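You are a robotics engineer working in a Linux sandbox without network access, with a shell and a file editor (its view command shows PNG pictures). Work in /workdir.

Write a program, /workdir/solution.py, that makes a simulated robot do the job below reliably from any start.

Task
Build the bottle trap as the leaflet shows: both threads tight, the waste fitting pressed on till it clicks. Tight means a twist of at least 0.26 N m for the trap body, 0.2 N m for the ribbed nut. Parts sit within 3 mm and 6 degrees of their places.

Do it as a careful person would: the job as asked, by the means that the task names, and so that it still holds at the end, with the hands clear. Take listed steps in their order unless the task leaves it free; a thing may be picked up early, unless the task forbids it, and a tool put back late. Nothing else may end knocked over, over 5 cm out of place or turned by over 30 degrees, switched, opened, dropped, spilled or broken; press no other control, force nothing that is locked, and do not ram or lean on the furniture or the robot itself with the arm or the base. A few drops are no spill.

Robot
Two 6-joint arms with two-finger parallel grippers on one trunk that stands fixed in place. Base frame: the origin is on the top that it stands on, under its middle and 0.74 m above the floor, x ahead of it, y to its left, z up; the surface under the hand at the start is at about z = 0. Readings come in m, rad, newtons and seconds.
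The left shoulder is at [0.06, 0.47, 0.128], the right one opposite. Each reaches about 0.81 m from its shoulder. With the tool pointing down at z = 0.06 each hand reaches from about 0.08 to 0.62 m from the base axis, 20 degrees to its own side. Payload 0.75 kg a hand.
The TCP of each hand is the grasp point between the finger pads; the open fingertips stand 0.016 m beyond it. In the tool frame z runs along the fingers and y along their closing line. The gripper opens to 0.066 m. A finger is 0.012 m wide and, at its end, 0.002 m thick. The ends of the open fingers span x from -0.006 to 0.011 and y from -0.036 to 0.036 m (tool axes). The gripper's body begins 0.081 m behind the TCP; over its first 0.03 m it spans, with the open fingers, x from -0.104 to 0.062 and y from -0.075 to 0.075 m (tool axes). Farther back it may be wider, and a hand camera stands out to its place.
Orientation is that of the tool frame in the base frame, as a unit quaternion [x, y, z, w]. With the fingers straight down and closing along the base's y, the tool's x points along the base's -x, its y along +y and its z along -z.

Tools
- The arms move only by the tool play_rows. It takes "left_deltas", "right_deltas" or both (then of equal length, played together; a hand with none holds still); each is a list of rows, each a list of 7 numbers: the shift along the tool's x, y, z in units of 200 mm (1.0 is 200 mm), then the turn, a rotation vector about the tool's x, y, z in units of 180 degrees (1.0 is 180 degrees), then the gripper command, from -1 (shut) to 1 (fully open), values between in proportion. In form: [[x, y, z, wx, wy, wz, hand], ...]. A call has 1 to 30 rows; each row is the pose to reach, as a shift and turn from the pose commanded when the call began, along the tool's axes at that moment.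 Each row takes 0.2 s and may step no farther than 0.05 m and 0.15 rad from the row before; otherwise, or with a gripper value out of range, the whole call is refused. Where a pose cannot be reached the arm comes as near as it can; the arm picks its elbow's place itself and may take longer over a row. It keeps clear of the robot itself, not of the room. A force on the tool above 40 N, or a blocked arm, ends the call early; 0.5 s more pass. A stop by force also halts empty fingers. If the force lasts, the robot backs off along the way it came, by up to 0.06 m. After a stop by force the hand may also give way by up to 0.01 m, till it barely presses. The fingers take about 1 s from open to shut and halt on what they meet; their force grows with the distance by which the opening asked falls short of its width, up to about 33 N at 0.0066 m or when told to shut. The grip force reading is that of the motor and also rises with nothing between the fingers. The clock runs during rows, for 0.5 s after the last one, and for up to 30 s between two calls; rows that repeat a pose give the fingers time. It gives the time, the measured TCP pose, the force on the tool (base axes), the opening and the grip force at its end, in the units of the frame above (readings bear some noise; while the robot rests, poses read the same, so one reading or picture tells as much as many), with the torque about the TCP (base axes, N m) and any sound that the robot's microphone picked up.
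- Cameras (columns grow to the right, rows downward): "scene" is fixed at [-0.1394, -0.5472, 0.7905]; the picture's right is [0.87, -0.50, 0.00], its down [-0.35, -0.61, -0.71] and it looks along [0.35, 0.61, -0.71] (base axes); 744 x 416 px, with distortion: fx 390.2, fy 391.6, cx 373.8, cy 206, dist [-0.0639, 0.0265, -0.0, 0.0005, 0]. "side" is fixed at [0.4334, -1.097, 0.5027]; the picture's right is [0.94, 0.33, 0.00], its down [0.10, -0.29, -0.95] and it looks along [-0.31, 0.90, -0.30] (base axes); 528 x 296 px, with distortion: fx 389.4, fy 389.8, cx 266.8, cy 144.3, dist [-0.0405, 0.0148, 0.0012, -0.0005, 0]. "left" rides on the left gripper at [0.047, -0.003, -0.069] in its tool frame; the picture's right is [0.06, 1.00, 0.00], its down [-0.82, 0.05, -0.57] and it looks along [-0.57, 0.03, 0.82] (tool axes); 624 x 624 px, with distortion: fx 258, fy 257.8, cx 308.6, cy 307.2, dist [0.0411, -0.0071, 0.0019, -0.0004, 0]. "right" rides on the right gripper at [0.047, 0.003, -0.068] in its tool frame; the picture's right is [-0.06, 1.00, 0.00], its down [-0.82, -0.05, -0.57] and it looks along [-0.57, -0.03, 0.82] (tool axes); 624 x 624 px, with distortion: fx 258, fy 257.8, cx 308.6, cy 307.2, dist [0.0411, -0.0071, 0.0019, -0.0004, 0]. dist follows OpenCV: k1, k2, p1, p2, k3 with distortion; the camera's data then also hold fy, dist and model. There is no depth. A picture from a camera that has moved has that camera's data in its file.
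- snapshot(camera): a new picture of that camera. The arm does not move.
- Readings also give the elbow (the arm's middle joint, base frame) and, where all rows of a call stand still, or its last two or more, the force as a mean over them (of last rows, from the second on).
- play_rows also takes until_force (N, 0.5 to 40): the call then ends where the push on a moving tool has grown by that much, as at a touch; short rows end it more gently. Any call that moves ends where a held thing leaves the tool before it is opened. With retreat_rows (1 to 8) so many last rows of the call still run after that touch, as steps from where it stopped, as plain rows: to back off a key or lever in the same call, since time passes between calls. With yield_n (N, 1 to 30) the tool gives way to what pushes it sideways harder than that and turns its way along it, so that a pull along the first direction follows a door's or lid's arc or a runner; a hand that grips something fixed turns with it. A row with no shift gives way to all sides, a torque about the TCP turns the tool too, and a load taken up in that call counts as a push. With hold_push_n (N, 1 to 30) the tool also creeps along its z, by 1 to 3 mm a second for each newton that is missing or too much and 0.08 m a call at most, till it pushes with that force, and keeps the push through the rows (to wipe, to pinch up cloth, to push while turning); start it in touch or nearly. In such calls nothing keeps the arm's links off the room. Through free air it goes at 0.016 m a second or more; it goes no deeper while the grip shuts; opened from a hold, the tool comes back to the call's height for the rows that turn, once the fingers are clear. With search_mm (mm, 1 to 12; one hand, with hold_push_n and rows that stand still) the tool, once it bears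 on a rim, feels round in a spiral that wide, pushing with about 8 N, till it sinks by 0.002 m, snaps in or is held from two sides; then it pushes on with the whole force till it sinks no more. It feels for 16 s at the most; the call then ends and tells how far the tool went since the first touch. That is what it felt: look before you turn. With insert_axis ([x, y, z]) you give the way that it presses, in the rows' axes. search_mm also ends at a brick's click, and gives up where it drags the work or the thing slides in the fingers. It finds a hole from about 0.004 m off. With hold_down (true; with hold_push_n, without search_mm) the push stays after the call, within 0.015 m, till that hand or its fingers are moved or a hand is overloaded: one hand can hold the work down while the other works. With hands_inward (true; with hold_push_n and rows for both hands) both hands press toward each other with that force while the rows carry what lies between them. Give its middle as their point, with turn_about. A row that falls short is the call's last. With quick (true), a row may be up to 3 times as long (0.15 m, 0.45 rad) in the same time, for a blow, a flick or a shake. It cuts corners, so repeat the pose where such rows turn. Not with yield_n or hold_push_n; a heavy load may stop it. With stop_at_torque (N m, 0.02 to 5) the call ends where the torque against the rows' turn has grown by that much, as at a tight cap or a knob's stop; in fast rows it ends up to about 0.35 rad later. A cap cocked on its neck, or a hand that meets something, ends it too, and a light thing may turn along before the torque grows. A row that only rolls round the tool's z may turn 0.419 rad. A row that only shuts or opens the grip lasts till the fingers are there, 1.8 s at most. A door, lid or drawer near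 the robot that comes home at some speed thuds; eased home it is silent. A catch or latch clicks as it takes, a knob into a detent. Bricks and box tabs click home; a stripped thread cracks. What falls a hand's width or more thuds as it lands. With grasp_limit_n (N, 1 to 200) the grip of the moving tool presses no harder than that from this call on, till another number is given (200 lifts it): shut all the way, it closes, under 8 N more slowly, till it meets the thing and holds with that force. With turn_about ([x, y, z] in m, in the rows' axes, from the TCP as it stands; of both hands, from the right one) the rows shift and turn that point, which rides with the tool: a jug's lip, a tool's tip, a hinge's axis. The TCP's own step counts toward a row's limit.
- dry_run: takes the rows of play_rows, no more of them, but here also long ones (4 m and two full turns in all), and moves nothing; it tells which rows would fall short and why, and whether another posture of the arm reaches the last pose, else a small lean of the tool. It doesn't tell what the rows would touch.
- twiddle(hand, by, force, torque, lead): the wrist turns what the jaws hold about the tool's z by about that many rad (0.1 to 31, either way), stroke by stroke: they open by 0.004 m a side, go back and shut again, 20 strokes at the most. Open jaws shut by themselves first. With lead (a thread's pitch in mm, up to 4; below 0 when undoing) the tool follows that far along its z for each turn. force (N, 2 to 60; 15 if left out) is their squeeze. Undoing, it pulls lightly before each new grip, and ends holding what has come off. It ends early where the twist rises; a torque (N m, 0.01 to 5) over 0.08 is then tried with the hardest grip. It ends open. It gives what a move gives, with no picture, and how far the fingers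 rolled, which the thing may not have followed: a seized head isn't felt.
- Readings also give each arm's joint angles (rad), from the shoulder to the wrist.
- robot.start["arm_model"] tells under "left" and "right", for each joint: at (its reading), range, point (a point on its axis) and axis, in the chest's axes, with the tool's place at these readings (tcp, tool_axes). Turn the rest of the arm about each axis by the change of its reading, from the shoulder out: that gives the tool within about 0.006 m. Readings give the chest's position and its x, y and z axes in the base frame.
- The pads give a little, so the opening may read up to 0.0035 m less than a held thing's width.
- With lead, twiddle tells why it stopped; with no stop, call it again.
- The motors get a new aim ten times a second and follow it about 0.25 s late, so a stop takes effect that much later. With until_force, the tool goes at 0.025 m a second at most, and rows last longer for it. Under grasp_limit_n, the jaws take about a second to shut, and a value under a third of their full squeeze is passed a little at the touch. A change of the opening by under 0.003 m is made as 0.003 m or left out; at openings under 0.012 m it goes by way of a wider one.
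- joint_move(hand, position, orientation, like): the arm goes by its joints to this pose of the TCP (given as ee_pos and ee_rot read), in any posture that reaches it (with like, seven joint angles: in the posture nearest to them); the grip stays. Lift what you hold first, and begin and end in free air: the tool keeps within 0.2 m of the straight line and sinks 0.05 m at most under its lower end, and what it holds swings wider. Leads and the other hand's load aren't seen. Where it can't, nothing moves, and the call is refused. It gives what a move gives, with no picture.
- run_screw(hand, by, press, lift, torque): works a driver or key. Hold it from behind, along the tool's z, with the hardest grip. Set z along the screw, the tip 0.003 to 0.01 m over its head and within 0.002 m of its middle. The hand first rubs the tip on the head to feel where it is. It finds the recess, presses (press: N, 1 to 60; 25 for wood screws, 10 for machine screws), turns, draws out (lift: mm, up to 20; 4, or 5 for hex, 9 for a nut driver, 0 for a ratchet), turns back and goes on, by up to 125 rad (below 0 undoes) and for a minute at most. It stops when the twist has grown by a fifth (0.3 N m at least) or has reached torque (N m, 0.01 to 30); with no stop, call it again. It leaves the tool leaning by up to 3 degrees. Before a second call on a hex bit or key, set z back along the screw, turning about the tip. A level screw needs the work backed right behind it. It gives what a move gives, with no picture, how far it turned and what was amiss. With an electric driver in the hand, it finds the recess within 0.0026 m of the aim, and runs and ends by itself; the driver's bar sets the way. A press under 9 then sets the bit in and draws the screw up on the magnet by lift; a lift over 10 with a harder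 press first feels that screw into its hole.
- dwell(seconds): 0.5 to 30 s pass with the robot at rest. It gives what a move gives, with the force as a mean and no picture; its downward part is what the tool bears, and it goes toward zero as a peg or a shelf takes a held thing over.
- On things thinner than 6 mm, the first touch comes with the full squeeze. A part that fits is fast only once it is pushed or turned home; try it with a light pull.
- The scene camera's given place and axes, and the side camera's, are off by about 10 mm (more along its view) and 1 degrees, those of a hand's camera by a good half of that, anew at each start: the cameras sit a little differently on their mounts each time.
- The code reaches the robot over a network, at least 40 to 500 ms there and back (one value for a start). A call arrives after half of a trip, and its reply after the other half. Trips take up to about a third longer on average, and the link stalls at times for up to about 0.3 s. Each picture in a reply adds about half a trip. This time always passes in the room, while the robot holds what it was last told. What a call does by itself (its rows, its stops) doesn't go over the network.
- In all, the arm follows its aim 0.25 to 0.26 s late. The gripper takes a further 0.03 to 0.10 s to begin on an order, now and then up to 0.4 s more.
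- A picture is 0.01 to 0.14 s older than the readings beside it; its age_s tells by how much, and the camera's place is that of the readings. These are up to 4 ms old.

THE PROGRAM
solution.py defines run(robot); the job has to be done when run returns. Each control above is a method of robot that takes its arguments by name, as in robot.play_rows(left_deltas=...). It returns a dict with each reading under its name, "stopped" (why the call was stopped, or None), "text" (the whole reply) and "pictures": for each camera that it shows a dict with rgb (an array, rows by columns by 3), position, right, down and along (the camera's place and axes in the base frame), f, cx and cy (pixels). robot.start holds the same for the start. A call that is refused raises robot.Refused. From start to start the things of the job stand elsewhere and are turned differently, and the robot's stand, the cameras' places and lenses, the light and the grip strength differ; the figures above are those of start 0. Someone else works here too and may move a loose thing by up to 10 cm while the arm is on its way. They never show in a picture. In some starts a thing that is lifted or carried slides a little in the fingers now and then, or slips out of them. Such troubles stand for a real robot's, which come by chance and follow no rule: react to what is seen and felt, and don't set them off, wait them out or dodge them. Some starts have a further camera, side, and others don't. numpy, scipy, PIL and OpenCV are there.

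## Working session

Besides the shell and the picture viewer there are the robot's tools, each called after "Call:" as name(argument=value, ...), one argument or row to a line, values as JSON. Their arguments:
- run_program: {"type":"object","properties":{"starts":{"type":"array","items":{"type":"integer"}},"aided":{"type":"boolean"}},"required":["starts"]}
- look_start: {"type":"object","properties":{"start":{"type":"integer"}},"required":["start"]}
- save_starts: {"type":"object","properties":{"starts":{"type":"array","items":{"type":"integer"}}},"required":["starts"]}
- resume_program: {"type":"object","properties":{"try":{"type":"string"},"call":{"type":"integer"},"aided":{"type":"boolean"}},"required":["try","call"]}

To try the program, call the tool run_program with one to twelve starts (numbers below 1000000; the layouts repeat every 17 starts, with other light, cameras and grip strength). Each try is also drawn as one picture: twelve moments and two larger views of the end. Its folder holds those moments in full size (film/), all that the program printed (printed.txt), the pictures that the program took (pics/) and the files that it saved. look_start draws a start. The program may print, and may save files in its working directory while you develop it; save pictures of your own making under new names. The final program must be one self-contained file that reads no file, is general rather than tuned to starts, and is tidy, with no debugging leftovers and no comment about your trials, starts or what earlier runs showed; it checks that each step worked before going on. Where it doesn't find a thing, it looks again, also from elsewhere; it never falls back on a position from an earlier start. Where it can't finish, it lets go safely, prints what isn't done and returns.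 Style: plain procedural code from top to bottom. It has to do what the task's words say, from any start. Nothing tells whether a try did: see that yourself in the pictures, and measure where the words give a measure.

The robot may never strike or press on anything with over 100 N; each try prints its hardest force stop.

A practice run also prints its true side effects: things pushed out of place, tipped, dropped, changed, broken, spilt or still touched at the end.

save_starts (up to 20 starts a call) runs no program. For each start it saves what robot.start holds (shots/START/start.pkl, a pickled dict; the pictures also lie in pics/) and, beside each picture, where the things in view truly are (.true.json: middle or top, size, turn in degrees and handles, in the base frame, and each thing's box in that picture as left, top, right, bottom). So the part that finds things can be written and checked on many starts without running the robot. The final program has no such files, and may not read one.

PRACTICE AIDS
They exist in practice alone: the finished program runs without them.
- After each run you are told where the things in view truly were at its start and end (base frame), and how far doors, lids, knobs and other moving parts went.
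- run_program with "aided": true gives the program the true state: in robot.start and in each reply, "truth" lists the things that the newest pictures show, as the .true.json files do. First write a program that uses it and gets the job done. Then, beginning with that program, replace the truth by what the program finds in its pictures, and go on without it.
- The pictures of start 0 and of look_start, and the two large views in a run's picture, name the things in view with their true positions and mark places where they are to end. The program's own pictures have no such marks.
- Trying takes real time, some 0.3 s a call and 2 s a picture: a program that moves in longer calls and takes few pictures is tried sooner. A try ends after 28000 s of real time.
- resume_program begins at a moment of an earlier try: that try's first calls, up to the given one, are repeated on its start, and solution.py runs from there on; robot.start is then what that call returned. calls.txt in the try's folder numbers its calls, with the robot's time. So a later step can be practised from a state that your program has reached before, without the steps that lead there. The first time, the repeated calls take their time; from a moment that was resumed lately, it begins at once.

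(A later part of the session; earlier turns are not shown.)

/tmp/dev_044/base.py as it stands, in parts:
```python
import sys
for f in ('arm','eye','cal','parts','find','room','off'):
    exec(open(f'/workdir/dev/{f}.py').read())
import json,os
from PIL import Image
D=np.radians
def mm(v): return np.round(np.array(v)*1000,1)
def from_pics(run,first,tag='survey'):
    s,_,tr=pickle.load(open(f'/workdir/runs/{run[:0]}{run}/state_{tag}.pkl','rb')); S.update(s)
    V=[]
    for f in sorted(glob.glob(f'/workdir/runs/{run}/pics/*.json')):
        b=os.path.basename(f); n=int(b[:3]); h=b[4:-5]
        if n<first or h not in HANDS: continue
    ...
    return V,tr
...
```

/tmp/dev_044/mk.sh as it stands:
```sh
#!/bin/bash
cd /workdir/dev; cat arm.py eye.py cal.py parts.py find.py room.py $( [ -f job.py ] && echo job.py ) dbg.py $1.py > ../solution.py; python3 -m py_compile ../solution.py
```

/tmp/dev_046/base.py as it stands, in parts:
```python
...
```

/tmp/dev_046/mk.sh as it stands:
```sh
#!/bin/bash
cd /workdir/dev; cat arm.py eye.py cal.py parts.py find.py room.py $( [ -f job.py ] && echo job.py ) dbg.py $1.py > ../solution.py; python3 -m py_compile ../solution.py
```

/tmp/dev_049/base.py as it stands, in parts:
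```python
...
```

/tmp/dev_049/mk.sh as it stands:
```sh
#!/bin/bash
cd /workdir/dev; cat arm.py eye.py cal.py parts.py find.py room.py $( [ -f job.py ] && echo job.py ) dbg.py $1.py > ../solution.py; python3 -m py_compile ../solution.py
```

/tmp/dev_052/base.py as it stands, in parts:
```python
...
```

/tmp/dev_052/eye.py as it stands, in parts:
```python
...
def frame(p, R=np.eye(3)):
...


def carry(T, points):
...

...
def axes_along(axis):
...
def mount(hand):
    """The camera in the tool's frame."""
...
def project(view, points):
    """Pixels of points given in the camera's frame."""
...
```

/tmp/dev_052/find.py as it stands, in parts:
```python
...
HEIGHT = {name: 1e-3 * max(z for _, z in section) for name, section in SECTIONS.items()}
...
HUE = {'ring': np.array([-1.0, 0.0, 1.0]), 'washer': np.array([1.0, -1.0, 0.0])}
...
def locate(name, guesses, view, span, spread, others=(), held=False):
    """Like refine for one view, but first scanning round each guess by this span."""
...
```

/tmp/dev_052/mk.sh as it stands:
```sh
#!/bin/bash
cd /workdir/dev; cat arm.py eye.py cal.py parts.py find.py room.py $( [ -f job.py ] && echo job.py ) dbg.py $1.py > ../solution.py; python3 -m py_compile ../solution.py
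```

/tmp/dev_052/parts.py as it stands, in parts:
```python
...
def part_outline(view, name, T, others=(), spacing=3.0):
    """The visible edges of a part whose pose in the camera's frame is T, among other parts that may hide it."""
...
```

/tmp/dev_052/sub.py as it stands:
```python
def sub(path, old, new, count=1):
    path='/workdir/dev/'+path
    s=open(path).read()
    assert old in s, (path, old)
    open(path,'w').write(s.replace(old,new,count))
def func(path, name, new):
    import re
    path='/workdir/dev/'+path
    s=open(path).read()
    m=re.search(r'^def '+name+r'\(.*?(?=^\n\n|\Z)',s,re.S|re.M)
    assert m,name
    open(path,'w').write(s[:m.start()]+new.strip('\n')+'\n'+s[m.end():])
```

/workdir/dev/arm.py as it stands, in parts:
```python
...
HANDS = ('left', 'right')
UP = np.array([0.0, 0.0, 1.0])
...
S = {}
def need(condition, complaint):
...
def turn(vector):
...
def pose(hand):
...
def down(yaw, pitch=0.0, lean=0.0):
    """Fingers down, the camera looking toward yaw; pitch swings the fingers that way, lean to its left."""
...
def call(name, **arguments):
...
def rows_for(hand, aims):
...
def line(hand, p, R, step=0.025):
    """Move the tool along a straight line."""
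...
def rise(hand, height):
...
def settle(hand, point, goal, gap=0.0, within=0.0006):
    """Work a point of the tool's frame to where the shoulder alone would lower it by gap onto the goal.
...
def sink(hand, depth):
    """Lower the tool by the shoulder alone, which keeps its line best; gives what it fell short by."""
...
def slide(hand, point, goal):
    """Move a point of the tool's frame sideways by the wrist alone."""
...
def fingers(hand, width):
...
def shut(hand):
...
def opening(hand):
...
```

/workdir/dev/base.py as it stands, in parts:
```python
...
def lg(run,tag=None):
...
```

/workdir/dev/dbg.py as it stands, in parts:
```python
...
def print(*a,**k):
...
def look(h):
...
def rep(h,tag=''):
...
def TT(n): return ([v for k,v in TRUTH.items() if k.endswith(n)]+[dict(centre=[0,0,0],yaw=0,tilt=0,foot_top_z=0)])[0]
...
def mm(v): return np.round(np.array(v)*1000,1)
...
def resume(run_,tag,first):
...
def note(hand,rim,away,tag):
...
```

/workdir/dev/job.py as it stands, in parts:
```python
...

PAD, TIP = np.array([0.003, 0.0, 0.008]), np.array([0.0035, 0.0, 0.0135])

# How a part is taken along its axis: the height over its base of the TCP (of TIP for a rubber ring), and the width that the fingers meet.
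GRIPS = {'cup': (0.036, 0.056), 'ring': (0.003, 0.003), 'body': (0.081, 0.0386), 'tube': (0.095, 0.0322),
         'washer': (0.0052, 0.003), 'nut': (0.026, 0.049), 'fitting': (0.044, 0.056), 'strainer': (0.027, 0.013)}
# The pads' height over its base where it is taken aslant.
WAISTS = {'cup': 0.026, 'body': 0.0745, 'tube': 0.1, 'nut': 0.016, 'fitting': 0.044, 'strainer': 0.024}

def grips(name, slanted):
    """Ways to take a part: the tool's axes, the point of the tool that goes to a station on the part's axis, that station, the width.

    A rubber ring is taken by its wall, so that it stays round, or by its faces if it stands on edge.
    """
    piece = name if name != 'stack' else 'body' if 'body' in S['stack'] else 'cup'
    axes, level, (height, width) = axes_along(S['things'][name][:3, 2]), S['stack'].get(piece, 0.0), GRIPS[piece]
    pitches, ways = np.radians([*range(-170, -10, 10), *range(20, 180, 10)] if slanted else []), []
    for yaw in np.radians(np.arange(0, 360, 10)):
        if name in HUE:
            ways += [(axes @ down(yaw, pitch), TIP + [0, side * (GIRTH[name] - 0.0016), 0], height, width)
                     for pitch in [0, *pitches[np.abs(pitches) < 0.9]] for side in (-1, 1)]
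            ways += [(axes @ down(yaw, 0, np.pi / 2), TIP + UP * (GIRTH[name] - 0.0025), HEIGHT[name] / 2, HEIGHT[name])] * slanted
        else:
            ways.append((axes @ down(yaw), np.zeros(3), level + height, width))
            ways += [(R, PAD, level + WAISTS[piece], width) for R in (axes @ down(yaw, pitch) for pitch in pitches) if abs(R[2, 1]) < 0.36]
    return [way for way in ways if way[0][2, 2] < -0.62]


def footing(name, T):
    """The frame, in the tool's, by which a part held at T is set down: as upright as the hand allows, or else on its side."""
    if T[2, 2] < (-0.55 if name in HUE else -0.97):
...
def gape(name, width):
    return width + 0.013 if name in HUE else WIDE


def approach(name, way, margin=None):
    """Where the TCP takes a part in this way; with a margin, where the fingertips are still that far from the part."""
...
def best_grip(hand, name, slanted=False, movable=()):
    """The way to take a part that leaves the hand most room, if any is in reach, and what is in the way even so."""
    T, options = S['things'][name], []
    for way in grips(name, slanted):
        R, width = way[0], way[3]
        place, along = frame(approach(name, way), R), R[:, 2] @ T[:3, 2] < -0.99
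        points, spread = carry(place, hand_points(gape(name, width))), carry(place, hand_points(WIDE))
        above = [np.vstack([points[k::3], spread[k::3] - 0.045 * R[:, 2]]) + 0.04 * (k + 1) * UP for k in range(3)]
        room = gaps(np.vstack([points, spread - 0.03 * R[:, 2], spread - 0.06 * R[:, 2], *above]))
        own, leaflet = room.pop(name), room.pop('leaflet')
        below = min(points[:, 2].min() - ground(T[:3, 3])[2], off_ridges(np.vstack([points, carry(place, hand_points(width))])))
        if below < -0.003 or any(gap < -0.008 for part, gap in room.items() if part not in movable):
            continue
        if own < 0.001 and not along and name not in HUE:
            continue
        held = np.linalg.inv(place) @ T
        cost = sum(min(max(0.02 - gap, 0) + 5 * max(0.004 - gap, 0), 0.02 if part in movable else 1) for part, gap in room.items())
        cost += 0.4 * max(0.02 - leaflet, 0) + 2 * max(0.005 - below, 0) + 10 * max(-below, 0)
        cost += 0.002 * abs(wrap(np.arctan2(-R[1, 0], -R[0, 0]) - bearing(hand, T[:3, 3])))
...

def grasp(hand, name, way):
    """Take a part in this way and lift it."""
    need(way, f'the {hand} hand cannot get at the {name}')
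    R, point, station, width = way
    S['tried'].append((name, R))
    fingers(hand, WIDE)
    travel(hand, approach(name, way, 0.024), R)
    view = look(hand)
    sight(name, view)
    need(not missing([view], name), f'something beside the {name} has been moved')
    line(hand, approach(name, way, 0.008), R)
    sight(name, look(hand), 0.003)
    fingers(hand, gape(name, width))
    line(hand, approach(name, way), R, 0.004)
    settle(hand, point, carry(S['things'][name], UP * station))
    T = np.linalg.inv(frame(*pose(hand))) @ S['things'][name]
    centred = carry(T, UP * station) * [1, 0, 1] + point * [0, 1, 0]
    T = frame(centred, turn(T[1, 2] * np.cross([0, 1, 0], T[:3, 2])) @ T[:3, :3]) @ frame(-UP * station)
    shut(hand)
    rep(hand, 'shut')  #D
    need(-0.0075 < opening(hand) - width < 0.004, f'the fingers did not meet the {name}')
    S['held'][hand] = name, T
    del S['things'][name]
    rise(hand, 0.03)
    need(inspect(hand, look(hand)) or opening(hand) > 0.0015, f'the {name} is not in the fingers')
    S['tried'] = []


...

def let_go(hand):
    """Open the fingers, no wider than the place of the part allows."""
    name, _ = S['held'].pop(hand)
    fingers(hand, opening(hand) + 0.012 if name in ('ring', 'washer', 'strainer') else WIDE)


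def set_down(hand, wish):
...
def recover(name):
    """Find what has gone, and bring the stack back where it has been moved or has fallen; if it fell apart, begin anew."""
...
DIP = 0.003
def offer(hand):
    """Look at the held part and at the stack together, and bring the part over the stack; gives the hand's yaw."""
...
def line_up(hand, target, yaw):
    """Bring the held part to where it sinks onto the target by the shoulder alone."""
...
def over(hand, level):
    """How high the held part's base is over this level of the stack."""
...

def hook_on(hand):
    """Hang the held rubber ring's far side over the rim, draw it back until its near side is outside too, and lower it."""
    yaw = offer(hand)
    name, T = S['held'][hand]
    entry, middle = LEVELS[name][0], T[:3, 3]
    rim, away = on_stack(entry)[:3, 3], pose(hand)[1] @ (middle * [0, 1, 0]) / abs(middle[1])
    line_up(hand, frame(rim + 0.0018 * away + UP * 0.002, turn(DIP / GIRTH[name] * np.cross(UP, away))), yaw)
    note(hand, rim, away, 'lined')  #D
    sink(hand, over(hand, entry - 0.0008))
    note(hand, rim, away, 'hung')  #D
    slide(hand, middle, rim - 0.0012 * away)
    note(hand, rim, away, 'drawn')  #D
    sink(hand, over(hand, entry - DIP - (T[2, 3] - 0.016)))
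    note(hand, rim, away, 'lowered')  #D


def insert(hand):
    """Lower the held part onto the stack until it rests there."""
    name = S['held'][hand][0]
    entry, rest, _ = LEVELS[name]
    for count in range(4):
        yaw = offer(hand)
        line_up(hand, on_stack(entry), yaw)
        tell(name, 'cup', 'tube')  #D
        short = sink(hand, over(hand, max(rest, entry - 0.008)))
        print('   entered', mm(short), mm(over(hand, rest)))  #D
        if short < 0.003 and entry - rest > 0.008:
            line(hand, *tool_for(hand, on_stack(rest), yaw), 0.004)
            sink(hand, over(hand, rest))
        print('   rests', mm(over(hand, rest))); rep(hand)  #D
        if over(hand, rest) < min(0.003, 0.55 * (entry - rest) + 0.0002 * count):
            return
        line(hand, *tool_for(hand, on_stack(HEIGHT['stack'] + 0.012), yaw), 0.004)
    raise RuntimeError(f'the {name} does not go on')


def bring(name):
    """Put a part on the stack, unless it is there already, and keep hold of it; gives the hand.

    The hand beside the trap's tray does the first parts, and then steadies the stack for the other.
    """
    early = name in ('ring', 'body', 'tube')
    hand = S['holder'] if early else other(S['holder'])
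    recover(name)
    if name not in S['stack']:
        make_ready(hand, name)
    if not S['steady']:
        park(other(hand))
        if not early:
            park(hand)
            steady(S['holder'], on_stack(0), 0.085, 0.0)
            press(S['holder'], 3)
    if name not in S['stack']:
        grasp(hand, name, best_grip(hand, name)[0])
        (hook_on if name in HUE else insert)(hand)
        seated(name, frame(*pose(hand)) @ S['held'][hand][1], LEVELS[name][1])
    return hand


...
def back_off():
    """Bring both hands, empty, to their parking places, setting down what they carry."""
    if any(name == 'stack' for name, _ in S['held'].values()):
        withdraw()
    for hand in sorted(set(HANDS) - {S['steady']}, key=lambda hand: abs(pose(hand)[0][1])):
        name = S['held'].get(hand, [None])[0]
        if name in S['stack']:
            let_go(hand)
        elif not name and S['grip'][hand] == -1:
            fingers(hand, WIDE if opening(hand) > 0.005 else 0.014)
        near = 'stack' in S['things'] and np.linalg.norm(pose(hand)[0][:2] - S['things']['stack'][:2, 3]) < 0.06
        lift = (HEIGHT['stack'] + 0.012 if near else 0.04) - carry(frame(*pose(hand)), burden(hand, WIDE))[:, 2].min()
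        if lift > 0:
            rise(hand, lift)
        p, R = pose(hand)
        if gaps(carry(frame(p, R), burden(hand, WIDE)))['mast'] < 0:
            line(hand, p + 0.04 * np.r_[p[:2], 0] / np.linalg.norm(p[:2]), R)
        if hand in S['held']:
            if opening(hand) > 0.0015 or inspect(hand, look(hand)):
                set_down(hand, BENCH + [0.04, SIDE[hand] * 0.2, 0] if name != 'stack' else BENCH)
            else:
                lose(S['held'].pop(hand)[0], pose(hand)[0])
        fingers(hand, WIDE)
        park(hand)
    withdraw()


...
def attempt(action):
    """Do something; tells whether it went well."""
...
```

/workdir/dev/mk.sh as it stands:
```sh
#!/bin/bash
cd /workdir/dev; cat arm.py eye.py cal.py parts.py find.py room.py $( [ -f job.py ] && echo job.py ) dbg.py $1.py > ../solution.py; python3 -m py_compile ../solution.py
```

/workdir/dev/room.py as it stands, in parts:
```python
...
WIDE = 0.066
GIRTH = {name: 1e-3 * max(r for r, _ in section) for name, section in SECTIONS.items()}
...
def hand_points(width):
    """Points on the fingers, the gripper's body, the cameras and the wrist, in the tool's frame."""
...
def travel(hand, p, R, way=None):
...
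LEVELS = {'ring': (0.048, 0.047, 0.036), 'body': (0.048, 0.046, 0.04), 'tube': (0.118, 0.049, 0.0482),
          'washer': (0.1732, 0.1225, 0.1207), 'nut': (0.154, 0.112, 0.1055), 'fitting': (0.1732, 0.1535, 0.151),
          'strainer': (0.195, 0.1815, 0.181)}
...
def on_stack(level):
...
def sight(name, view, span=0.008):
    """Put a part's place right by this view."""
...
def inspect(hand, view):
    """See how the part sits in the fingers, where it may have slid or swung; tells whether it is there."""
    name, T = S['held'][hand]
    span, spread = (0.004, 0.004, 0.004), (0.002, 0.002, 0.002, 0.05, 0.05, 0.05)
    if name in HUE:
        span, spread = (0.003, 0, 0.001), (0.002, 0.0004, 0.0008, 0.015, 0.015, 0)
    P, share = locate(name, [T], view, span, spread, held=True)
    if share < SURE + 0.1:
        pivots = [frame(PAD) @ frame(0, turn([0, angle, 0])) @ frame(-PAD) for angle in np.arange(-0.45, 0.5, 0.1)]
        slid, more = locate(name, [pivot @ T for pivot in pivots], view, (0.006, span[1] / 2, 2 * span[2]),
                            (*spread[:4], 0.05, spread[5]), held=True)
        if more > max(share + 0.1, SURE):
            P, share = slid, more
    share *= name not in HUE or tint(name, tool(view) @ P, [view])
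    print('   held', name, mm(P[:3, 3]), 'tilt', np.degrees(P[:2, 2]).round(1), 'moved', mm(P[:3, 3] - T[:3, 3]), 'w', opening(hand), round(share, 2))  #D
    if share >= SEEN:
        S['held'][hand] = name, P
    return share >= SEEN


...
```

```bash
cd /workdir/dev; cat > e3.py <<'E'

resume('052_start86','4',5)
def playk(hand,n,**kw):
    r=call('play_rows',**rows_for(hand,[S['aim'][hand]]*n),**kw)
    if r['stopped']: S['adrift']=set(HANDS)
def squeeze(hand,y):
    v=look(hand); best=[]
    for sy in np.arange(0.7,1.05,0.02):
        T=frame([0.0035,y*sy,0.017],np.diag([1,-sy,-1]))
        P,share=locate('washer',[T],v,(0.002,0.0008,0.0016),(0.002,0.0005,0.001,0.02,0.02,0),held=True)
        best.append((share,sy,P))
    share,sy,P=max(best,key=lambda b:b[0]); t=TT('washer')
    print('      squeeze',round(sy,2),round(share,2),mm(P[:3,3]),'w',opening(hand),S['now'][hand+'_gripper_force'],t['centre'],t['tilt'],'call',N[0])
def trial(kind,val):
    hand='right'; recover('washer')
    way=best_grip(hand,'washer')[0]; R,point,station,width=way
    station=0.003
    if kind in('out','in'): point=point*[1,0,1]
    way=(R,point,station,width)
    S['grip'][hand]=1.0; playk(hand,6,grasp_limit_n=200)
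    travel(hand,approach('washer',way,0.012),R)
    sight('washer',look(hand)); sight('washer',look(hand),0.003)
    if kind=='out':
        fingers(hand,val); playk(hand,4); print('   free',val,opening(hand))
    fingers(hand,{'out':0.05,'in':0.016}.get(kind,0.016))
    line(hand,approach('washer',way),R,0.004)
    settle(hand,point,carry(S['things']['washer'],UP*station))
    p=pose(hand)[0]
    if kind=='wall':
        S['grip'][hand]=-1.0; playk(hand,14,grasp_limit_n=val)
    elif kind=='late':
        shut(hand); playk(hand,8,grasp_limit_n=val)
    else:
        fingers(hand,val); playk(hand,4)
    print('TRIAL',kind,val,'w',opening(hand),S['now'][hand+'_gripper_force'])
    rise(hand,0.02); squeeze(hand,point[1]*-1)
    line(hand,p+UP*0.001,R,0.004)
    fingers(hand,{'out':0.05}.get(kind,0.016)); rise(hand,0.025)
def experiment():
    for kind,val in [('wall',200),('wall',1),('wall',3),('late',1),('out',0.039),('out',0.038),('out',0.037),('out',0.036),('out',0.037),('out',0.038),('in',0.027),('in',0.029),('in',0.031),('wall',1.5)]:
        if not attempt(lambda: trial(kind,val)): attempt(back_off)
STEPS=STEPS[:5]+[('x',experiment)]
E
./mk.sh e3
```

```text
(no output)
```

Call:
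resume_program(
  try="052_start86",
  call=378,
  aided=true,
)

```text
start 86: the program ran to its end; ended at 1022 s after 307 calls; force stops 0; side effects: none; picture: runs/055_start86/film.png
truly, at the start (base frame, m): sediment cup middle [0.13, 0.022, 0.024], turned -118.0 degrees; sealing ring middle [0.088, 0.196, 0.014], turned -75.0 degrees; dip tube middle [0.266, 0.191, 0.067], turned 166.0 degrees; rubber washer middle [0.072, -0.211, 0.015], turned -75.0 degrees; waste strainer middle [0.185, -0.273, 0.021], turned -108.0 degrees; trap body middle [0.173, 0.246, 0.043], turned -75.0 degrees; ribbed nut middle [0.103, -0.291, 0.017], turned -75.0 degrees; waste fitting middle [0.199, -0.183, 0.027], turned -75.0 degrees; trap leaflet middle [0.481, -0.027, 0.133], turned -92.0 degrees; trap parts tray middle [0.156, 0.213, 0.009], turned -75.0 degrees; waste parts tray middle [0.151, -0.237, 0.007], turned -75.0 degrees
truly, at the end (base frame, m): sediment cup middle [0.167, 0.002, 0.024], turned -38.0 degrees; sealing ring middle [0.167, 0.004, 0.038], turned 23.0 degrees; dip tube middle [0.166, 0.003, 0.111], turned -131.0 degrees; rubber washer middle [0.072, -0.202, 0.014], turned -75.0 degrees; waste strainer middle [0.185, -0.273, 0.021], turned -108.0 degrees; trap body middle [0.172, -0.01, 0.079], turned -67.0 degrees; ribbed nut middle [0.103, -0.291, 0.017], turned -75.0 degrees; waste fitting middle [0.199, -0.183, 0.027], turned -75.0 degrees; waste parts tray middle [0.151, -0.237, 0.007], turned -75.0 degrees; trap parts tray middle [0.156, 0.213, 0.009], turned -75.0 degrees; trap leaflet middle [0.481, -0.027, 0.133], turned -92.0 degrees
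The bottle trap is built.
cpu 30
```

```bash
cd /workdir; grep -v "sight\|grip right" runs/055_start86/log.txt | cut -c1-200
```

```text
TRIAL wall 200 w 0.0014 30.0
      squeeze 1.04 0.26 [ 1.7 19.4 16.3] w 0.0014 29.8 [0.071, -0.21, 0.036] 1 call 395
TRIAL wall 1 w 0.0025 3.4
      squeeze 1.04 0.28 [ 1.9 19.5 16.9] w 0.0025 3.0 [0.07, -0.208, 0.036] 0 call 416
TRIAL wall 3 w 0.0022 4.8
      squeeze 1.02 0.29 [ 1.8 19.1 18.8] w 0.0025 5.2 [0.069, -0.208, 0.037] 2 call 437
TRIAL late 1 w 0.0025 3.6
      squeeze 0.96 0.3 [ 5.6 18.  17.7] w 0.0025 3.0 [0.067, -0.206, 0.036] 1 call 460
   free 0.039 0.0389
TRIAL out 0.039 w 0.0389 0.0
      squeeze 0.82 0.36 [ 5.6 -1.1 18.3] w 0.0389 0.0 [0.068, -0.208, 0.015] 0 call 482
   free 0.038 0.0382
TRIAL out 0.038 w 0.0382 1.1
      squeeze 1.0 0.74 [ 2.8 -0.1 15.8] w 0.0382 0.2 [0.068, -0.208, 0.036] 2 call 503
   free 0.037 0.0371
TRIAL out 0.037 w 0.0356 1.5
      squeeze 0.94 0.78 [ 2.8  0.  17.1] w 0.0356 1.5 [0.069, -0.206, 0.036] 0 call 527
   free 0.036 0.0356
TRIAL out 0.036 w 0.0356 0.1
      squeeze 0.72 0.34 [ 5.1  0.9 18. ] w 0.0356 0.1 [0.067, -0.203, 0.014] 22 call 552
   free 0.037 0.0367
TRIAL out 0.037 w 0.0367 0.0
      squeeze 0.72 0.34 [ 5.7  0.  18.5] w 0.0367 0.1 [0.066, -0.201, 0.013] 20 call 575
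   free 0.038 0.0378
TRIAL out 0.038 w 0.0378 0.0
      squeeze 0.76 0.31 [ 6.   0.  18.8] w 0.0378 0.0 [0.067, -0.201, 0.013] 20 call 597
TRIAL in 0.027 w 0.0234 0.1
      squeeze 1.0 0.51 [ 2.4 -0.8 17.5] w 0.0234 0.1 [0.068, -0.199, 0.035] 11 call 617
TRIAL in 0.029 w 0.0252 0.0
      squeeze 0.9 0.42 [ 5.8 -0.2 16.2] w 0.0252 0.0 [0.068, -0.203, 0.036] 20 call 640
TRIAL in 0.031 w 0.0238 0.1
      squeeze 1.02 0.75 [ 3.2 -0.2 17.5] w 0.0238 0.1 [0.072, -0.204, 0.037] 1 call 659
TRIAL wall 1.5 w 0.0029 3.5
      squeeze 0.7 0.21 [ 3.3 11.7 17.8] w 0.0029 3.6 [0.072, -0.202, 0.036] 0 call 681
CHECKPOINT 5 call 685 sim 1022 22:45:01
The bottle trap is built.
cpu 30
```

```bash
cd /workdir; cat > /tmp/t2.py <<'E'
exec(open('/workdir/dev/base.py').read())
L=lg('055_start86')
S['things']={}
ims=[]
for n,ys in ((395,(-18,)),(416,(-18,)),(437,(-18,)),(460,(-18,)),(681,(-18,18)),(617,(0,)),(640,(0,)),(659,(0,)),(503,(0,))):
    v=[v for v in L if v['n']==n][0]
    best=[]
    for y in ys:
      for sy in np.arange(0.7,1.05,0.02):
        T=frame([0.0035,y/1000*sy,0.017],np.diag([1,-sy,-1]))
        P,share=locate('washer',[T],v,(0.002,0.0008,0.0016),(0.002,0.0005,0.001,0.02,0.02,0),held=True)
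        best.append((share,sy,P))
    share,sy,P=max(best,key=lambda b:b[0])
    print(n,'fit',round(share,2),round(sy,2),mm(P[:3,3]),np.degrees(P[:2,2]).round(1))
    im=cv2.resize(v['rgb'],None,fx=3,fy=3,interpolation=cv2.INTER_CUBIC)
    eye=np.linalg.inv(mount(v['hand']))
    _,pts,_,_=part_outline(v,'washer',eye@P)
    for u in project(v,carry(eye@P,pts)): cv2.circle(im,tuple(np.int32((u+0.5)*3)),1,(0,255,0),-1)
    c=np.int32(project(v,carry(eye,P[:3,3]))*3)
    ims.append(im[c[1]-170:c[1]+170,c[0]-220:c[0]+220])
Image.fromarray(np.vstack([np.hstack(ims[i:i+3]) for i in (0,3,6)])).save('/tmp/m1.png')
E
python3 /tmp/t2.py
```

```text
395 fit 0.6 0.8 [  3.3 -13.7  16.7] [0.5 0.2]
416 fit 0.7 0.9 [  2.7 -15.4  16.7] [0.5 0.3]
437 fit 0.68 0.86 [  2.9 -14.9  16.3] [0.4 0.1]
460 fit 0.69 0.88 [  3.3 -15.   15.5] [0.6 0.3]
681 fit 0.7 0.9 [  1.8 -15.4  17.6] [0.5 0. ]
617 fit 0.53 1.0 [ 2.4 -0.8 17.6] [0.1 0.1]
640 fit 0.42 0.92 [ 5.7 -0.6 16.9] [0.  0.2]
659 fit 0.74 1.02 [ 3.2 -0.2 17.4] [0.1 0.1]
503 fit 0.73 1.0 [ 2.8 -0.1 15.8] [0.8 0.9]
```

View /tmp/m1.png

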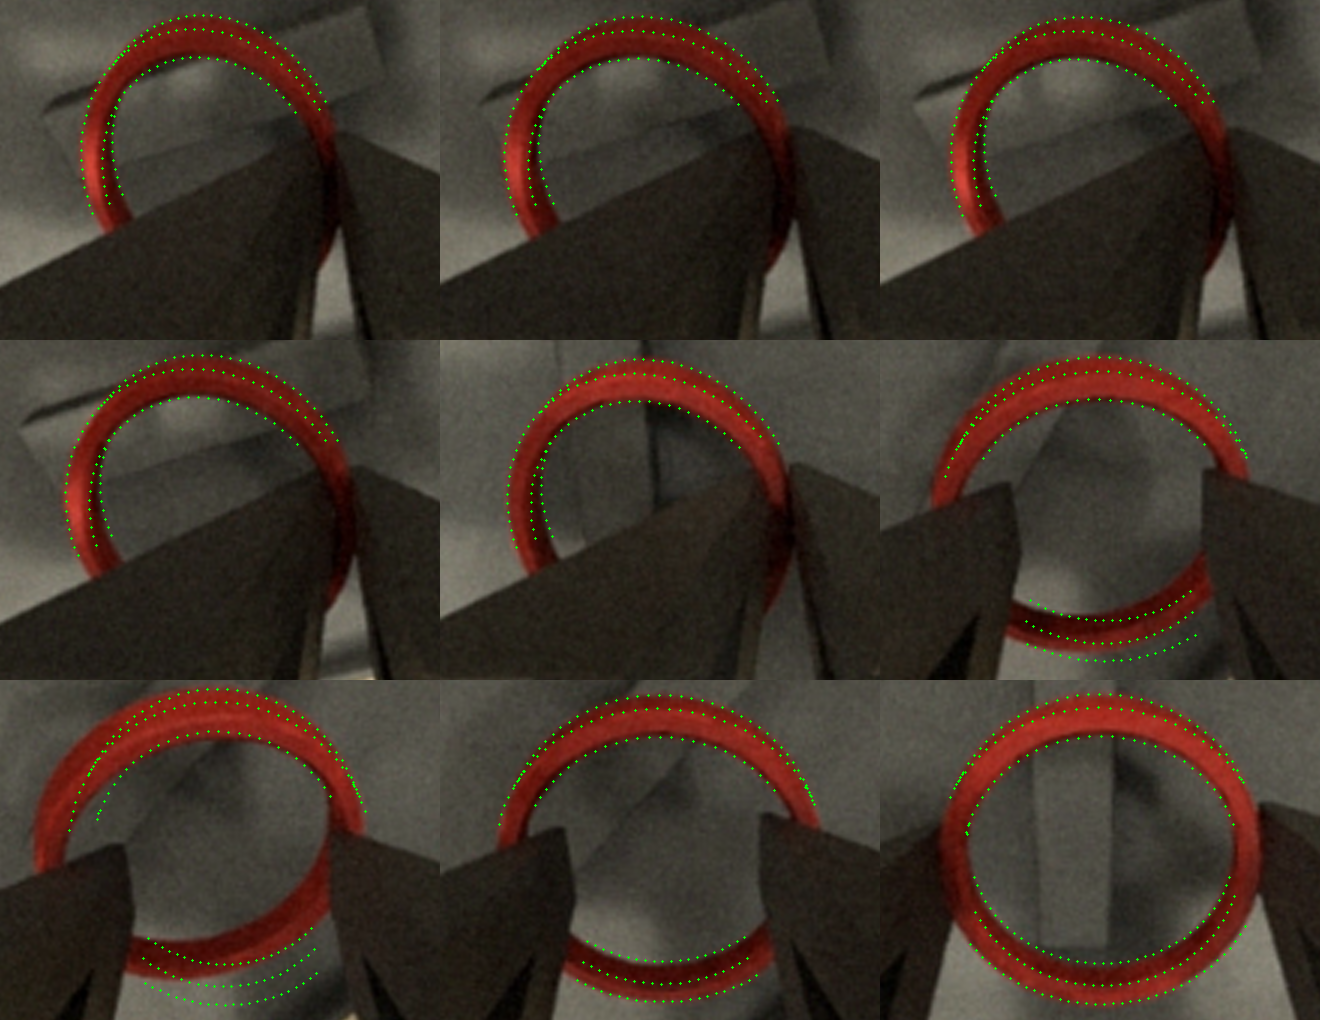

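```bash
cd /workdir; grep -h "^Trouble" runs/05[12]_*/log.txt | cut -c1-70 | sort | uniq -c | sort -rn; echo; grep -h "held .* w 0.000\|held .* w 0.0 \|shut .* w 0.000\|shut .* w 0.0 " runs/0[45]*/log.txt | sed 's/.* w /w /' | cut -d' ' -f1-2 | sort | uniq -c; grep -h "TRIAL" runs/052*/log.txt | awk '{print $3,$4,$5, $(NF>0?0:0)}' | python3 -c "
import sys,re,collections
c=collections.Counter()
for l in sys.stdin:
    w=float(re.search(r' w ([\d.]+)',l).group(1)); a=l.split()
    if w>=0.0368: c[(a[0],a[1],a[2])]+=1
print(sorted(c.items()))"
```

```text
    108 Trouble: trial failed
     30 Trouble: the fingers did not meet the washer
     19 Trouble: the washer is nowhere to be seen
     11 Trouble: the cup is not where it was
      8 Trouble: a place is beyond the right arm
      7 Trouble: the washer is not in the fingers
      7 Trouble: 'stack'
      4 Trouble: the stack is not where it was
      4 Trouble: the right hand does not get to its place
      4 Trouble: the right hand cannot get at the ring
      4 Trouble: the right arm was stopped: stopped in row 8 (right hand): the
      4 Trouble: the right arm was stopped: stopped in row 7 (right hand): the
      4 Trouble: the right arm was stopped: stopped in row 6 (right hand): the
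      4 Trouble: the right arm was stopped: stopped in row 4 (right hand): the
      3 Trouble: the right arm was stopped: stopped in row 10 (right hand): th
      3 Trouble: the left arm was stopped: stopped in row 5 (left hand): the h
      3 Trouble: row 1 steps farther than a row can; nothing moved
      2 Trouble: the washer is not where it was
      2 Trouble: the right arm was stopped: stopped in row 5 (right hand): the
      2 Trouble: the left arm was stopped: stopped in row 6 (left hand): the h
      2 Trouble: the cup is nowhere to be seen
      2 Trouble: something beside the washer has been moved
      2 Trouble: something beside the ring has been moved
      2 Trouble: list index out of range
      1 Trouble: the stack has fallen apart
      1 Trouble: the right arm was stopped: stopped in row 9 (right hand): the
      1 Trouble: the right arm was stopped: stopped in row 17 (right hand): th
      1 Trouble: the right arm was stopped: stopped in row 14 (right hand): th
      1 Trouble: the right arm was stopped: stopped in row 13 (right hand): th
      1 Trouble: the right arm was stopped: stopped in row 11 (right hand): th
      1 Trouble: the left hand does not get to its place
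      1 Trouble: the left arm was stopped: stopped in row 9 (left hand): the f
      1 Trouble: the left arm was stopped: stopped in row 7 (left hand): the h
      1 Trouble: the fingers did not meet the cup
      1 Trouble: the body is not where it was
      1 Trouble: the body is not on its thread

     27 w 0.0
      2 w 0.0004
[(('hook_x', '1.2', 'FAIL'), 12), (('hook_x', '1.2', 'ok'), 4), (('hook_y', '0', 'FAIL'), 6), (('hook_y', '0', 'ok'), 6), (('hook_y', '1.2', 'FAIL'), 12), (('hook_y', '1.2', 'ok'), 6), (('straight', '0', 'FAIL'), 10), (('straight', '0', 'ok'), 5), (('straight', '0.7', 'FAIL'), 10), (('straight', '0.7', 'ok'), 7)]
```

```bash
cd /workdir/dev; cat > /tmp/ed1.py <<'E'
from sub import *
sub('job.py',"""GRIPS = {'cup': (0.036, 0.056), 'ring': (0.003, 0.003), 'body': (0.081, 0.0386), 'tube': (0.095, 0.0322),
         'washer': (0.0052, 0.003),""","""GRIPS = {'cup': (0.036, 0.056), 'ring': (0.003, 0.003), 'body': (0.081, 0.0386), 'tube': (0.095, 0.0322),
         'washer': (0.0035, 0.003),""")
sub('job.py',"""PAD, TIP = np.array([0.003, 0.0, 0.008]), np.array([0.0035, 0.0, 0.0135])
""","""PAD, TIP = np.array([0.003, 0.0, 0.008]), np.array([0.0035, 0.0, 0.0135])
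SPREAD = 0.032
""")
func('job.py','grips','''def grips(name, slanted):
    """Ways to take a part: the tool's axes, the point of the tool that goes to a station on the part's axis, that station, the width.

    The sealing ring stays round if taken by its wall. The washer does so only on fingertips spread in its bore, which a
    width below 0 stands for. A ring on its edge is taken by its faces.
    """
    piece = name if name != 'stack' else 'body' if 'body' in S['stack'] else 'cup'
    axes, level, (height, width) = axes_along(S['things'][name][:3, 2]), S['stack'].get(piece, 0.0), GRIPS[piece]
    pitches, ways = np.radians([*range(-170, -10, 10), *range(20, 180, 10)] if slanted else []), []
    for yaw in np.radians(np.arange(0, 360, 10)):
        if name == 'washer' and not slanted:
            ways.append((axes @ down(yaw), TIP, 0.005, -0.026))
        elif name in HUE:
            ways += [(axes @ down(yaw, pitch), TIP + [0, side * (GIRTH[name] - 0.0016), 0], height, width)
                     for pitch in [0, *pitches[np.abs(pitches) < 0.9]] for side in (-1, 1)]
            ways += [(axes @ down(yaw, 0, np.pi / 2), TIP + UP * (GIRTH[name] - 0.0025), HEIGHT[name] / 2, HEIGHT[name])] * slanted
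        else:
            ways.append((axes @ down(yaw), np.zeros(3), level + height, width))
            ways += [(R, PAD, level + WAISTS[piece], width) for R in (axes @ down(yaw, pitch) for pitch in pitches) if abs(R[2, 1]) < 0.36]
    return [way for way in ways if way[0][2, 2] < -0.62]
''')
sub('job.py',"return width + 0.013 if name in HUE else WIDE","return abs(width + 0.013) if name in HUE else WIDE")
sub('job.py',"carry(place, hand_points(width))])))","carry(place, hand_points(abs(width)))])))")
sub('job.py',"""    shut(hand)
    rep(hand, 'shut')  #D
    need(-0.0075 < opening(hand) - width < 0.004, f'the fingers did not meet the {name}')
""","""    fingers(hand, SPREAD * (width < 0))
    rep(hand, 'shut')  #D
    need(-0.0075 < opening(hand) - abs(width) < 0.004, f'the fingers did not meet the {name}')
""")
sub('job.py',"need(inspect(hand, look(hand)) or opening(hand) > 0.0015, f'the","need(inspect(hand, look(hand)) or laden(hand), f'the")
sub('job.py',"if opening(hand) > 0.0015 or inspect(hand, look(hand)):","if laden(hand) or inspect(hand, look(hand)):")
sub('job.py','''def grasp(hand, name, way):''','''def laden(hand):
    """Whether something halts the fingers as they shut or spread."""
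    return opening(hand) > 0.001 if S['grip'][hand] == -1 else opening(hand) < SPREAD - 0.002


def grasp(hand, name, way):''')
func('job.py','let_go','''def let_go(hand):
    """Release the held part, moving the fingers no farther than its place allows."""
    name, _ = S['held'].pop(hand)
    slight = 0.012 if S['grip'][hand] == -1 else -0.012
    fingers(hand, opening(hand) + slight if name in ('ring', 'washer', 'strainer') else WIDE)
''')
func('job.py','hook_on','''def hook_on(hand):
    """Hang one side of the held washer over the tube's rim, draw it back until the other side is outside too, and lower it."""
    yaw = offer(hand)
    middle, entry = S['held'][hand][1][:3, 3], LEVELS['washer'][0]
    rim, away = on_stack(entry)[:3, 3], -pose(hand)[1][:, 0]
    rim = rim + ERR[0]  #D
    line_up(hand, frame(rim + 0.0018 * away + UP * 0.002, turn(DIP / GIRTH['washer'] * np.cross(UP, away))), yaw)
    note(hand, rim, away, 'lined')  #D
    sink(hand, over(hand, entry - 0.0004))
    note(hand, rim, away, 'hung')  #D
    slide(hand, middle, rim - 0.0012 * away)
    note(hand, rim, away, 'drawn')  #D
    sink(hand, over(hand, entry - 0.004))
    note(hand, rim, away, 'lowered')  #D
''')
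sub('job.py',"(hook_on if name in HUE else insert)(hand)","(hook_on if name == 'washer' else insert)(hand)")
sub('job.py',"if over(hand, rest) < min(0.003, 0.55 * (entry - rest) + 0.0002 * count):","if over(hand, rest) < (0.0011 + 0.0002 * count if name == 'body' else 0.003):")
sub('room.py',"span, spread = (0.003, 0, 0.001), (0.002, 0.0004, 0.0008, 0.015, 0.015, 0)","span, spread = (0.003, 0, 0.001), (0.002, 0.0004, 0.0008, 0.03, 0.03, 0)")
E
PYTHONPATH=. python3 /tmp/ed1.py; echo "ERR=[np.zeros(3)]" >> dbg.py; grep -n "shut(" job.py; cat > e3.py <<'E'

resume('052_start86','4',5)
STEPS=STEPS[:6]
PATIENCE=4
_hook=hook_on
def hook_on(hand):
    global DIP
    while True:
        k=S['k']=S.get('k',-1)+1
        a=k*np.pi/2; size=0 if k in(0,) or k>8 else 0.0012; DIP=0.003 if k<5 or k>8 else 0.002
        ERR[0]=size*np.array([np.cos(a),np.sin(a),0])
        print('TRIAL',k,mm(ERR[0]),DIP)
        _hook(hand)
        if k>8: return
        rise(hand,0.018)
E
./mk.sh e3
```

```text
279:    shut(hand)
441:    shut(hand)
505:        shut(other(hand))
```

Call:
resume_program(
  try="052_start86",
  call=378,
  aided=true,
)

```text
start 86: the program ran to its end; ended at 953 s after 278 calls; force stops 0; side effects: none; picture: runs/056_start86/film.png
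truly, at the start (base frame, m): sediment cup middle [0.13, 0.022, 0.024], turned -118.0 degrees; sealing ring middle [0.088, 0.196, 0.014], turned -75.0 degrees; dip tube middle [0.266, 0.191, 0.067], turned 166.0 degrees; rubber washer middle [0.072, -0.211, 0.015], turned -75.0 degrees; waste strainer middle [0.185, -0.273, 0.021], turned -108.0 degrees; trap body middle [0.173, 0.246, 0.043], turned -75.0 degrees; ribbed nut middle [0.103, -0.291, 0.017], turned -75.0 degrees; waste fitting middle [0.199, -0.183, 0.027], turned -75.0 degrees; trap leaflet middle [0.481, -0.027, 0.133], turned -92.0 degrees; trap parts tray middle [0.156, 0.213, 0.009], turned -75.0 degrees; waste parts tray middle [0.151, -0.237, 0.007], turned -75.0 degrees
truly, at the end (base frame, m): sediment cup middle [0.167, 0.002, 0.024], turned -39.0 degrees; sealing ring middle [0.167, 0.004, 0.038], turned 22.0 degrees; dip tube middle [0.166, 0.002, 0.111], turned -126.0 degrees; rubber washer middle [0.167, 0.001, 0.124], turned 172.0 degrees; waste strainer middle [0.185, -0.273, 0.021], turned -108.0 degrees; trap body middle [0.172, -0.01, 0.079], turned -67.0 degrees; ribbed nut middle [0.103, -0.291, 0.017], turned -75.0 degrees; waste fitting middle [0.199, -0.183, 0.027], turned -75.0 degrees; waste parts tray middle [0.151, -0.237, 0.007], turned -75.0 degrees; trap parts tray middle [0.156, 0.213, 0.009], turned -75.0 degrees
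Trouble: the washer is not in the fingers
Trouble: the left hand cannot get at the washer
Trouble: the left hand cannot get at the washer
Trouble: the left hand cannot get at the washer
Trouble: the left hand cannot get at the washer
Not done: the washer
cpu 29
```

```bash
cd /workdir; cat runs/056_start86/log.txt | cut -c1-200
```

```text
   grip right washer yaw 2 z [-0.  0. -1.] pitch 0 cost 3.8 None
   side [164.8   1.2   0. ] moved [ 0.3 -0.4  0.2] tilt [ 0.2 -0.2] 0.63 room 15.0
   side miss [-0.4 -0.4 -1.3]
#392 608s steady left p [165.8  -0.4  84.7] z [ 12.6 -55.9] q5 0.03 F [-0.1, 1.4, 0.2] T [0.0, 0.03, -0.03] w 0.0522 g 30.1
   grip right washer yaw 2 z [-0.  0. -1.] pitch 0 cost 3.8 None
   sight washer [  68.  -211.5   12.1] moved [ 0.4 -0.1 -0.5] tilt [0. 0.] 0.75
   sight washer [  68.1 -211.1   11.4] moved [ 0.1  0.4 -0.7] tilt [0. 0.] 0.77
#406 631s shut right p [  68.2 -206.7   30.9] z [-0.3 -0.1] q5 -0.04 F [0.3, 0.3, -2.8] T [0.07, -0.07, 0.06] w 0.027 g 0.0
   held washer [ 3.   0.1 19.4] tilt [1.6 0.1] moved [-0.9  0.1  0.4] w 0.027 0.71
TRIAL 0 [0. 0. 0.] 0.003
   held washer [ 2.9  0.1 19.4] tilt [2.4 0.2] moved [-0.1 -0.   0.1] w 0.027 0.69
   sight stack [164.4   1.   -0.4] moved [-0.2 -0.6 -0.2] tilt [-0.1  0. ] 0.58
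   hook washer lined [ 1.5 -0.7  5.4] F [0.0, -0.6, -1.2] ([0.169, 0.001, 0.181], 11, [0.174, 0.188])
   hook washer hung [ 1.9 -0.7  0.6] F [0.9, 2.8, 2.4] ([0.169, 0.001, 0.177], 11, [0.17, 0.183])
   hook washer drawn [-1.1  0.4  2.1] F [-0.4, -0.3, -1.9] ([0.166, 0.003, 0.178], 12, [0.171, 0.186])
   hook washer lowered [ 0.   1.7 -2.5] F [-3.9, -11.7, -5.3] ([0.167, 0.004, 0.174], 12, [0.166, 0.181])
TRIAL 1 [0.  1.2 0. ] 0.003
   held washer [ 2.9 -0.1 19.6] tilt [2.5 0.4] moved [ 0.  -0.2  0.1] w 0.027 0.69
   sight stack [164.6   1.1  -0.6] moved [ 0.2  0.  -0.2] tilt [-0.2  0.2] 0.55
   hook washer lined [ 1.6 -0.6  5.8] F [1.0, 1.5, 0.5] ([0.168, 0.003, 0.182], 11, [0.175, 0.189])
   hook washer hung [ 2.2  0.2 -0.1] F [-0.9, -0.5, -1.5] ([0.169, 0.004, 0.176], 11, [0.169, 0.183])
   hook washer drawn [-1.2 -1.   0.9] F [-2.1, -4.4, -3.6] ([0.165, 0.004, 0.177], 12, [0.17, 0.184])
   hook washer lowered [ 0.4 -0.8 -2.8] F [-1.5, -2.1, -0.1] ([0.167, 0.004, 0.174], 12, [0.166, 0.181])
TRIAL 2 [-1.2  0.   0. ] 0.003
   held washer [ 2.9 -0.1 19.6] tilt [2.4 0.8] moved [ 0. -0.  0.] w 0.027 0.7
   sight stack [165.1   0.2  -0.8] moved [ 0.5 -0.9 -0.2] tilt [-0.4  0.4] 0.54
   hook washer lined [ 1.8 -0.4  5.1] F [-4.3, -11.4, -7.7] ([0.167, 0.002, 0.181], 11, [0.174, 0.188])
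   hook washer hung [ 2.2  0.5 -1.2] F [-0.4, -0.2, -1.3] ([0.168, 0.003, 0.175], 11, [0.168, 0.182])
   hook washer drawn [-0.6  0.2 -0.4] F [2.3, 8.8, 3.4] ([0.165, 0.003, 0.176], 12, [0.168, 0.183])
   hook washer lowered [ 1.1  0.4 -2.5] F [-1.4, -4.1, 0.5] ([0.167, 0.003, 0.173], 12, [0.166, 0.181])
TRIAL 3 [-0.  -1.2  0. ] 0.003
   held washer [ 2.9 -0.1 19.9] tilt [2.4 0.6] moved [-0.1  0.   0.3] w 0.027 0.73
   sight stack [165.    0.1  -0.9] moved [-0.1 -0.  -0.1] tilt [-0.5  0.2] 0.55
   hook washer lined [ 1.4 -0.6  5.9] F [-3.7, -9.5, -6.1] ([0.168, 0.0, 0.182], 11, [0.175, 0.189])
   hook washer hung [ 2.1 -0.5 -0. ] F [-1.7, -6.2, -4.0] ([0.168, 0.0, 0.176], 11, [0.169, 0.183])
   hook washer drawn [-0.4 -0.1  1.2] F [0.0, 0.5, 0.1] ([0.166, 0.001, 0.177], 12, [0.17, 0.184])
   hook washer lowered [ 0.6  0.8 -1.9] F [-1.7, -5.2, -0.9] ([0.167, 0.002, 0.174], 12, [0.167, 0.181])
TRIAL 4 [ 1.2 -0.   0. ] 0.003
   held washer [ 2.8 -0.  20.2] tilt [2.  0.4] moved [-0.   0.   0.3] w 0.0274 0.75
   sight stack [165.4   0.6  -1. ] moved [ 0.4  0.5 -0.1] tilt [-0.7  0.1] 0.52
   hook washer lined [ 1.7 -0.1  5.3] F [2.5, 5.7, 2.1] ([0.169, 0.002, 0.182], 10, [0.175, 0.188])
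   hook washer hung [ 2.2  0.4 -0.2] F [0.6, 0.4, -1.0] ([0.17, 0.002, 0.176], 10, [0.169, 0.183])
   hook washer drawn [-1.2 -0.7  0.7] F [-3.2, -6.2, -4.2] ([0.166, 0.002, 0.177], 11, [0.17, 0.184])
   hook washer lowered [-1.3  0.3 -2.4] F [1.2, 2.3, 4.2] ([0.166, 0.003, 0.174], 12, [0.167, 0.181])
TRIAL 5 [0.  1.2 0. ] 0.002
   held washer [ 2.8 -0.  20.3] tilt [2.  0.5] moved [-0.  -0.   0.1] w 0.0274 0.73
   sight stack [165.8   0.9  -1.1] moved [ 0.4  0.2 -0.1] tilt [-0.8  0.1] 0.53
   hook washer lined [ 1.4 -0.1  5.5] F [-0.9, -1.9, -2.6] ([0.167, 0.003, 0.182], 8, [0.176, 0.188])
   hook washer hung [1.6 0.  0. ] F [0.7, 0.6, -0.3] ([0.168, 0.003, 0.176], 8, [0.171, 0.182])
   hook washer drawn [0.  0.2 0.7] F [-1.0, -1.8, -2.3] ([0.166, 0.004, 0.177], 8, [0.171, 0.183])
   hook washer lowered [ 1.  -0.3 -3.1] F [2.6, 10.5, 5.8] ([0.167, 0.003, 0.173], 8, [0.167, 0.179])
TRIAL 6 [-1.2  0.   0. ] 0.002
   held washer [ 2.9 -0.  20. ] tilt [2.4 0.4] moved [ 0.1  0.  -0.3] w 0.0274 0.72
   sight stack [166.3   0.8  -1.2] moved [ 0.5 -0.1 -0. ] tilt [-1.   0.1] 0.51
   hook washer lined [ 1.6 -0.7  5.9] F [-1.0, -1.0, -1.7] ([0.166, 0.001, 0.182], 8, [0.176, 0.188])
   hook washer hung [ 1.9 -0.2 -1. ] F [-3.2, -6.7, -5.3] ([0.166, 0.002, 0.175], 8, [0.169, 0.181])
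   hook washer drawn [-0.4 -0.3 -0.3] F [-2.2, -7.1, -5.7] ([0.164, 0.002, 0.176], 8, [0.17, 0.181])
   hook washer lowered [ 1.1  0.4 -2.7] F [1.7, 7.0, 7.2] ([0.166, 0.003, 0.173], 8, [0.168, 0.179])
TRIAL 7 [-0.  -1.2  0. ] 0.002
   held washer [ 2.8 -0.  20.2] tilt [2.5 0.5] moved [-0.1 -0.   0.2] w 0.0274 0.71
   sight stack [166.5   0.9  -1.1] moved [0.2 0.2 0.1] tilt [-1.1  0.1] 0.53
   hook washer lined [ 1.4 -0.1  4.6] F [0.7, 5.0, 0.6] ([0.167, 0.001, 0.181], 8, [0.175, 0.187])
   hook washer hung [ 1.7 -0.1  0.1] F [0.6, 0.6, -1.7] ([0.168, 0.001, 0.176], 8, [0.171, 0.182])
   hook washer drawn [-1.1 -0.2  1. ] F [-0.9, -3.2, -3.6] ([0.165, 0.001, 0.177], 8, [0.171, 0.183])
   hook washer lowered [-0.   1.  -2.7] F [-0.4, -2.2, 0.9] ([0.166, 0.003, 0.174], 8, [0.168, 0.179])
TRIAL 8 [ 1.2 -0.   0. ] 0.002
   held washer [ 2.7 -0.  20.3] tilt [2.8 0.5] moved [-0.1 -0.   0. ] w 0.0274 0.71
   sight stack [166.2   0.8  -1.1] moved [-0.3 -0.2 -0.1] tilt [-1.   0.1] 0.51
   hook washer lined [ 1.9 -0.1  4.3] F [1.2, 2.4, -1.4] ([0.169, 0.002, 0.18], 7, [0.175, 0.186])
   hook washer hung [ 2.1  0.5 -1. ] F [2.4, 4.9, 1.1] ([0.169, 0.002, 0.175], 7, [0.17, 0.181])
   hook washer drawn [-0.4  0.1 -0.2] F [3.3, 9.2, 3.4] ([0.167, 0.002, 0.176], 8, [0.17, 0.182])
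   hook washer lowered [-0.1  0.1 -3.4] F [0.1, -2.8, -1.8] ([0.167, 0.001, 0.124], 0, [0.121, 0.127])
TRIAL 9 [0. 0. 0.] 0.003
   held washer [ 2.  -0.1 20.9] tilt [2.8 0.5] moved [-0.7 -0.   0.6] w 0.032 0.0
Trouble: the washer is not in the fingers
      at <lambda> > drop_in > bring > hook_on > hook_on > offer > need call 619
   held washer [ 1.3 -0.  20.1] tilt [2.8 0.5] moved [-1.5  0.  -0.1] w 0.032 0.0
   doubt stack 0.37
  sought washer [170.6  -5.1 111.3] 0.49 0.47 5
   TRUTH washer [0.167, 0.001, 0.124] yaw 172.0 tilt 0 [0.121, 0.127] 
Trouble: the left hand cannot get at the washer
      at <lambda> > drop_in > bring > make_ready > shift > grasp > need call 656
Trouble: the left hand cannot get at the washer
      at <lambda> > drop_in > bring > make_ready > shift > grasp > need call 656
Trouble: the left hand cannot get at the washer
      at <lambda> > drop_in > bring > make_ready > shift > grasp > need call 656
Trouble: the left hand cannot get at the washer
      at <lambda> > drop_in > bring > make_ready > shift > grasp > need call 656
Not done: the washer
cpu 29
```

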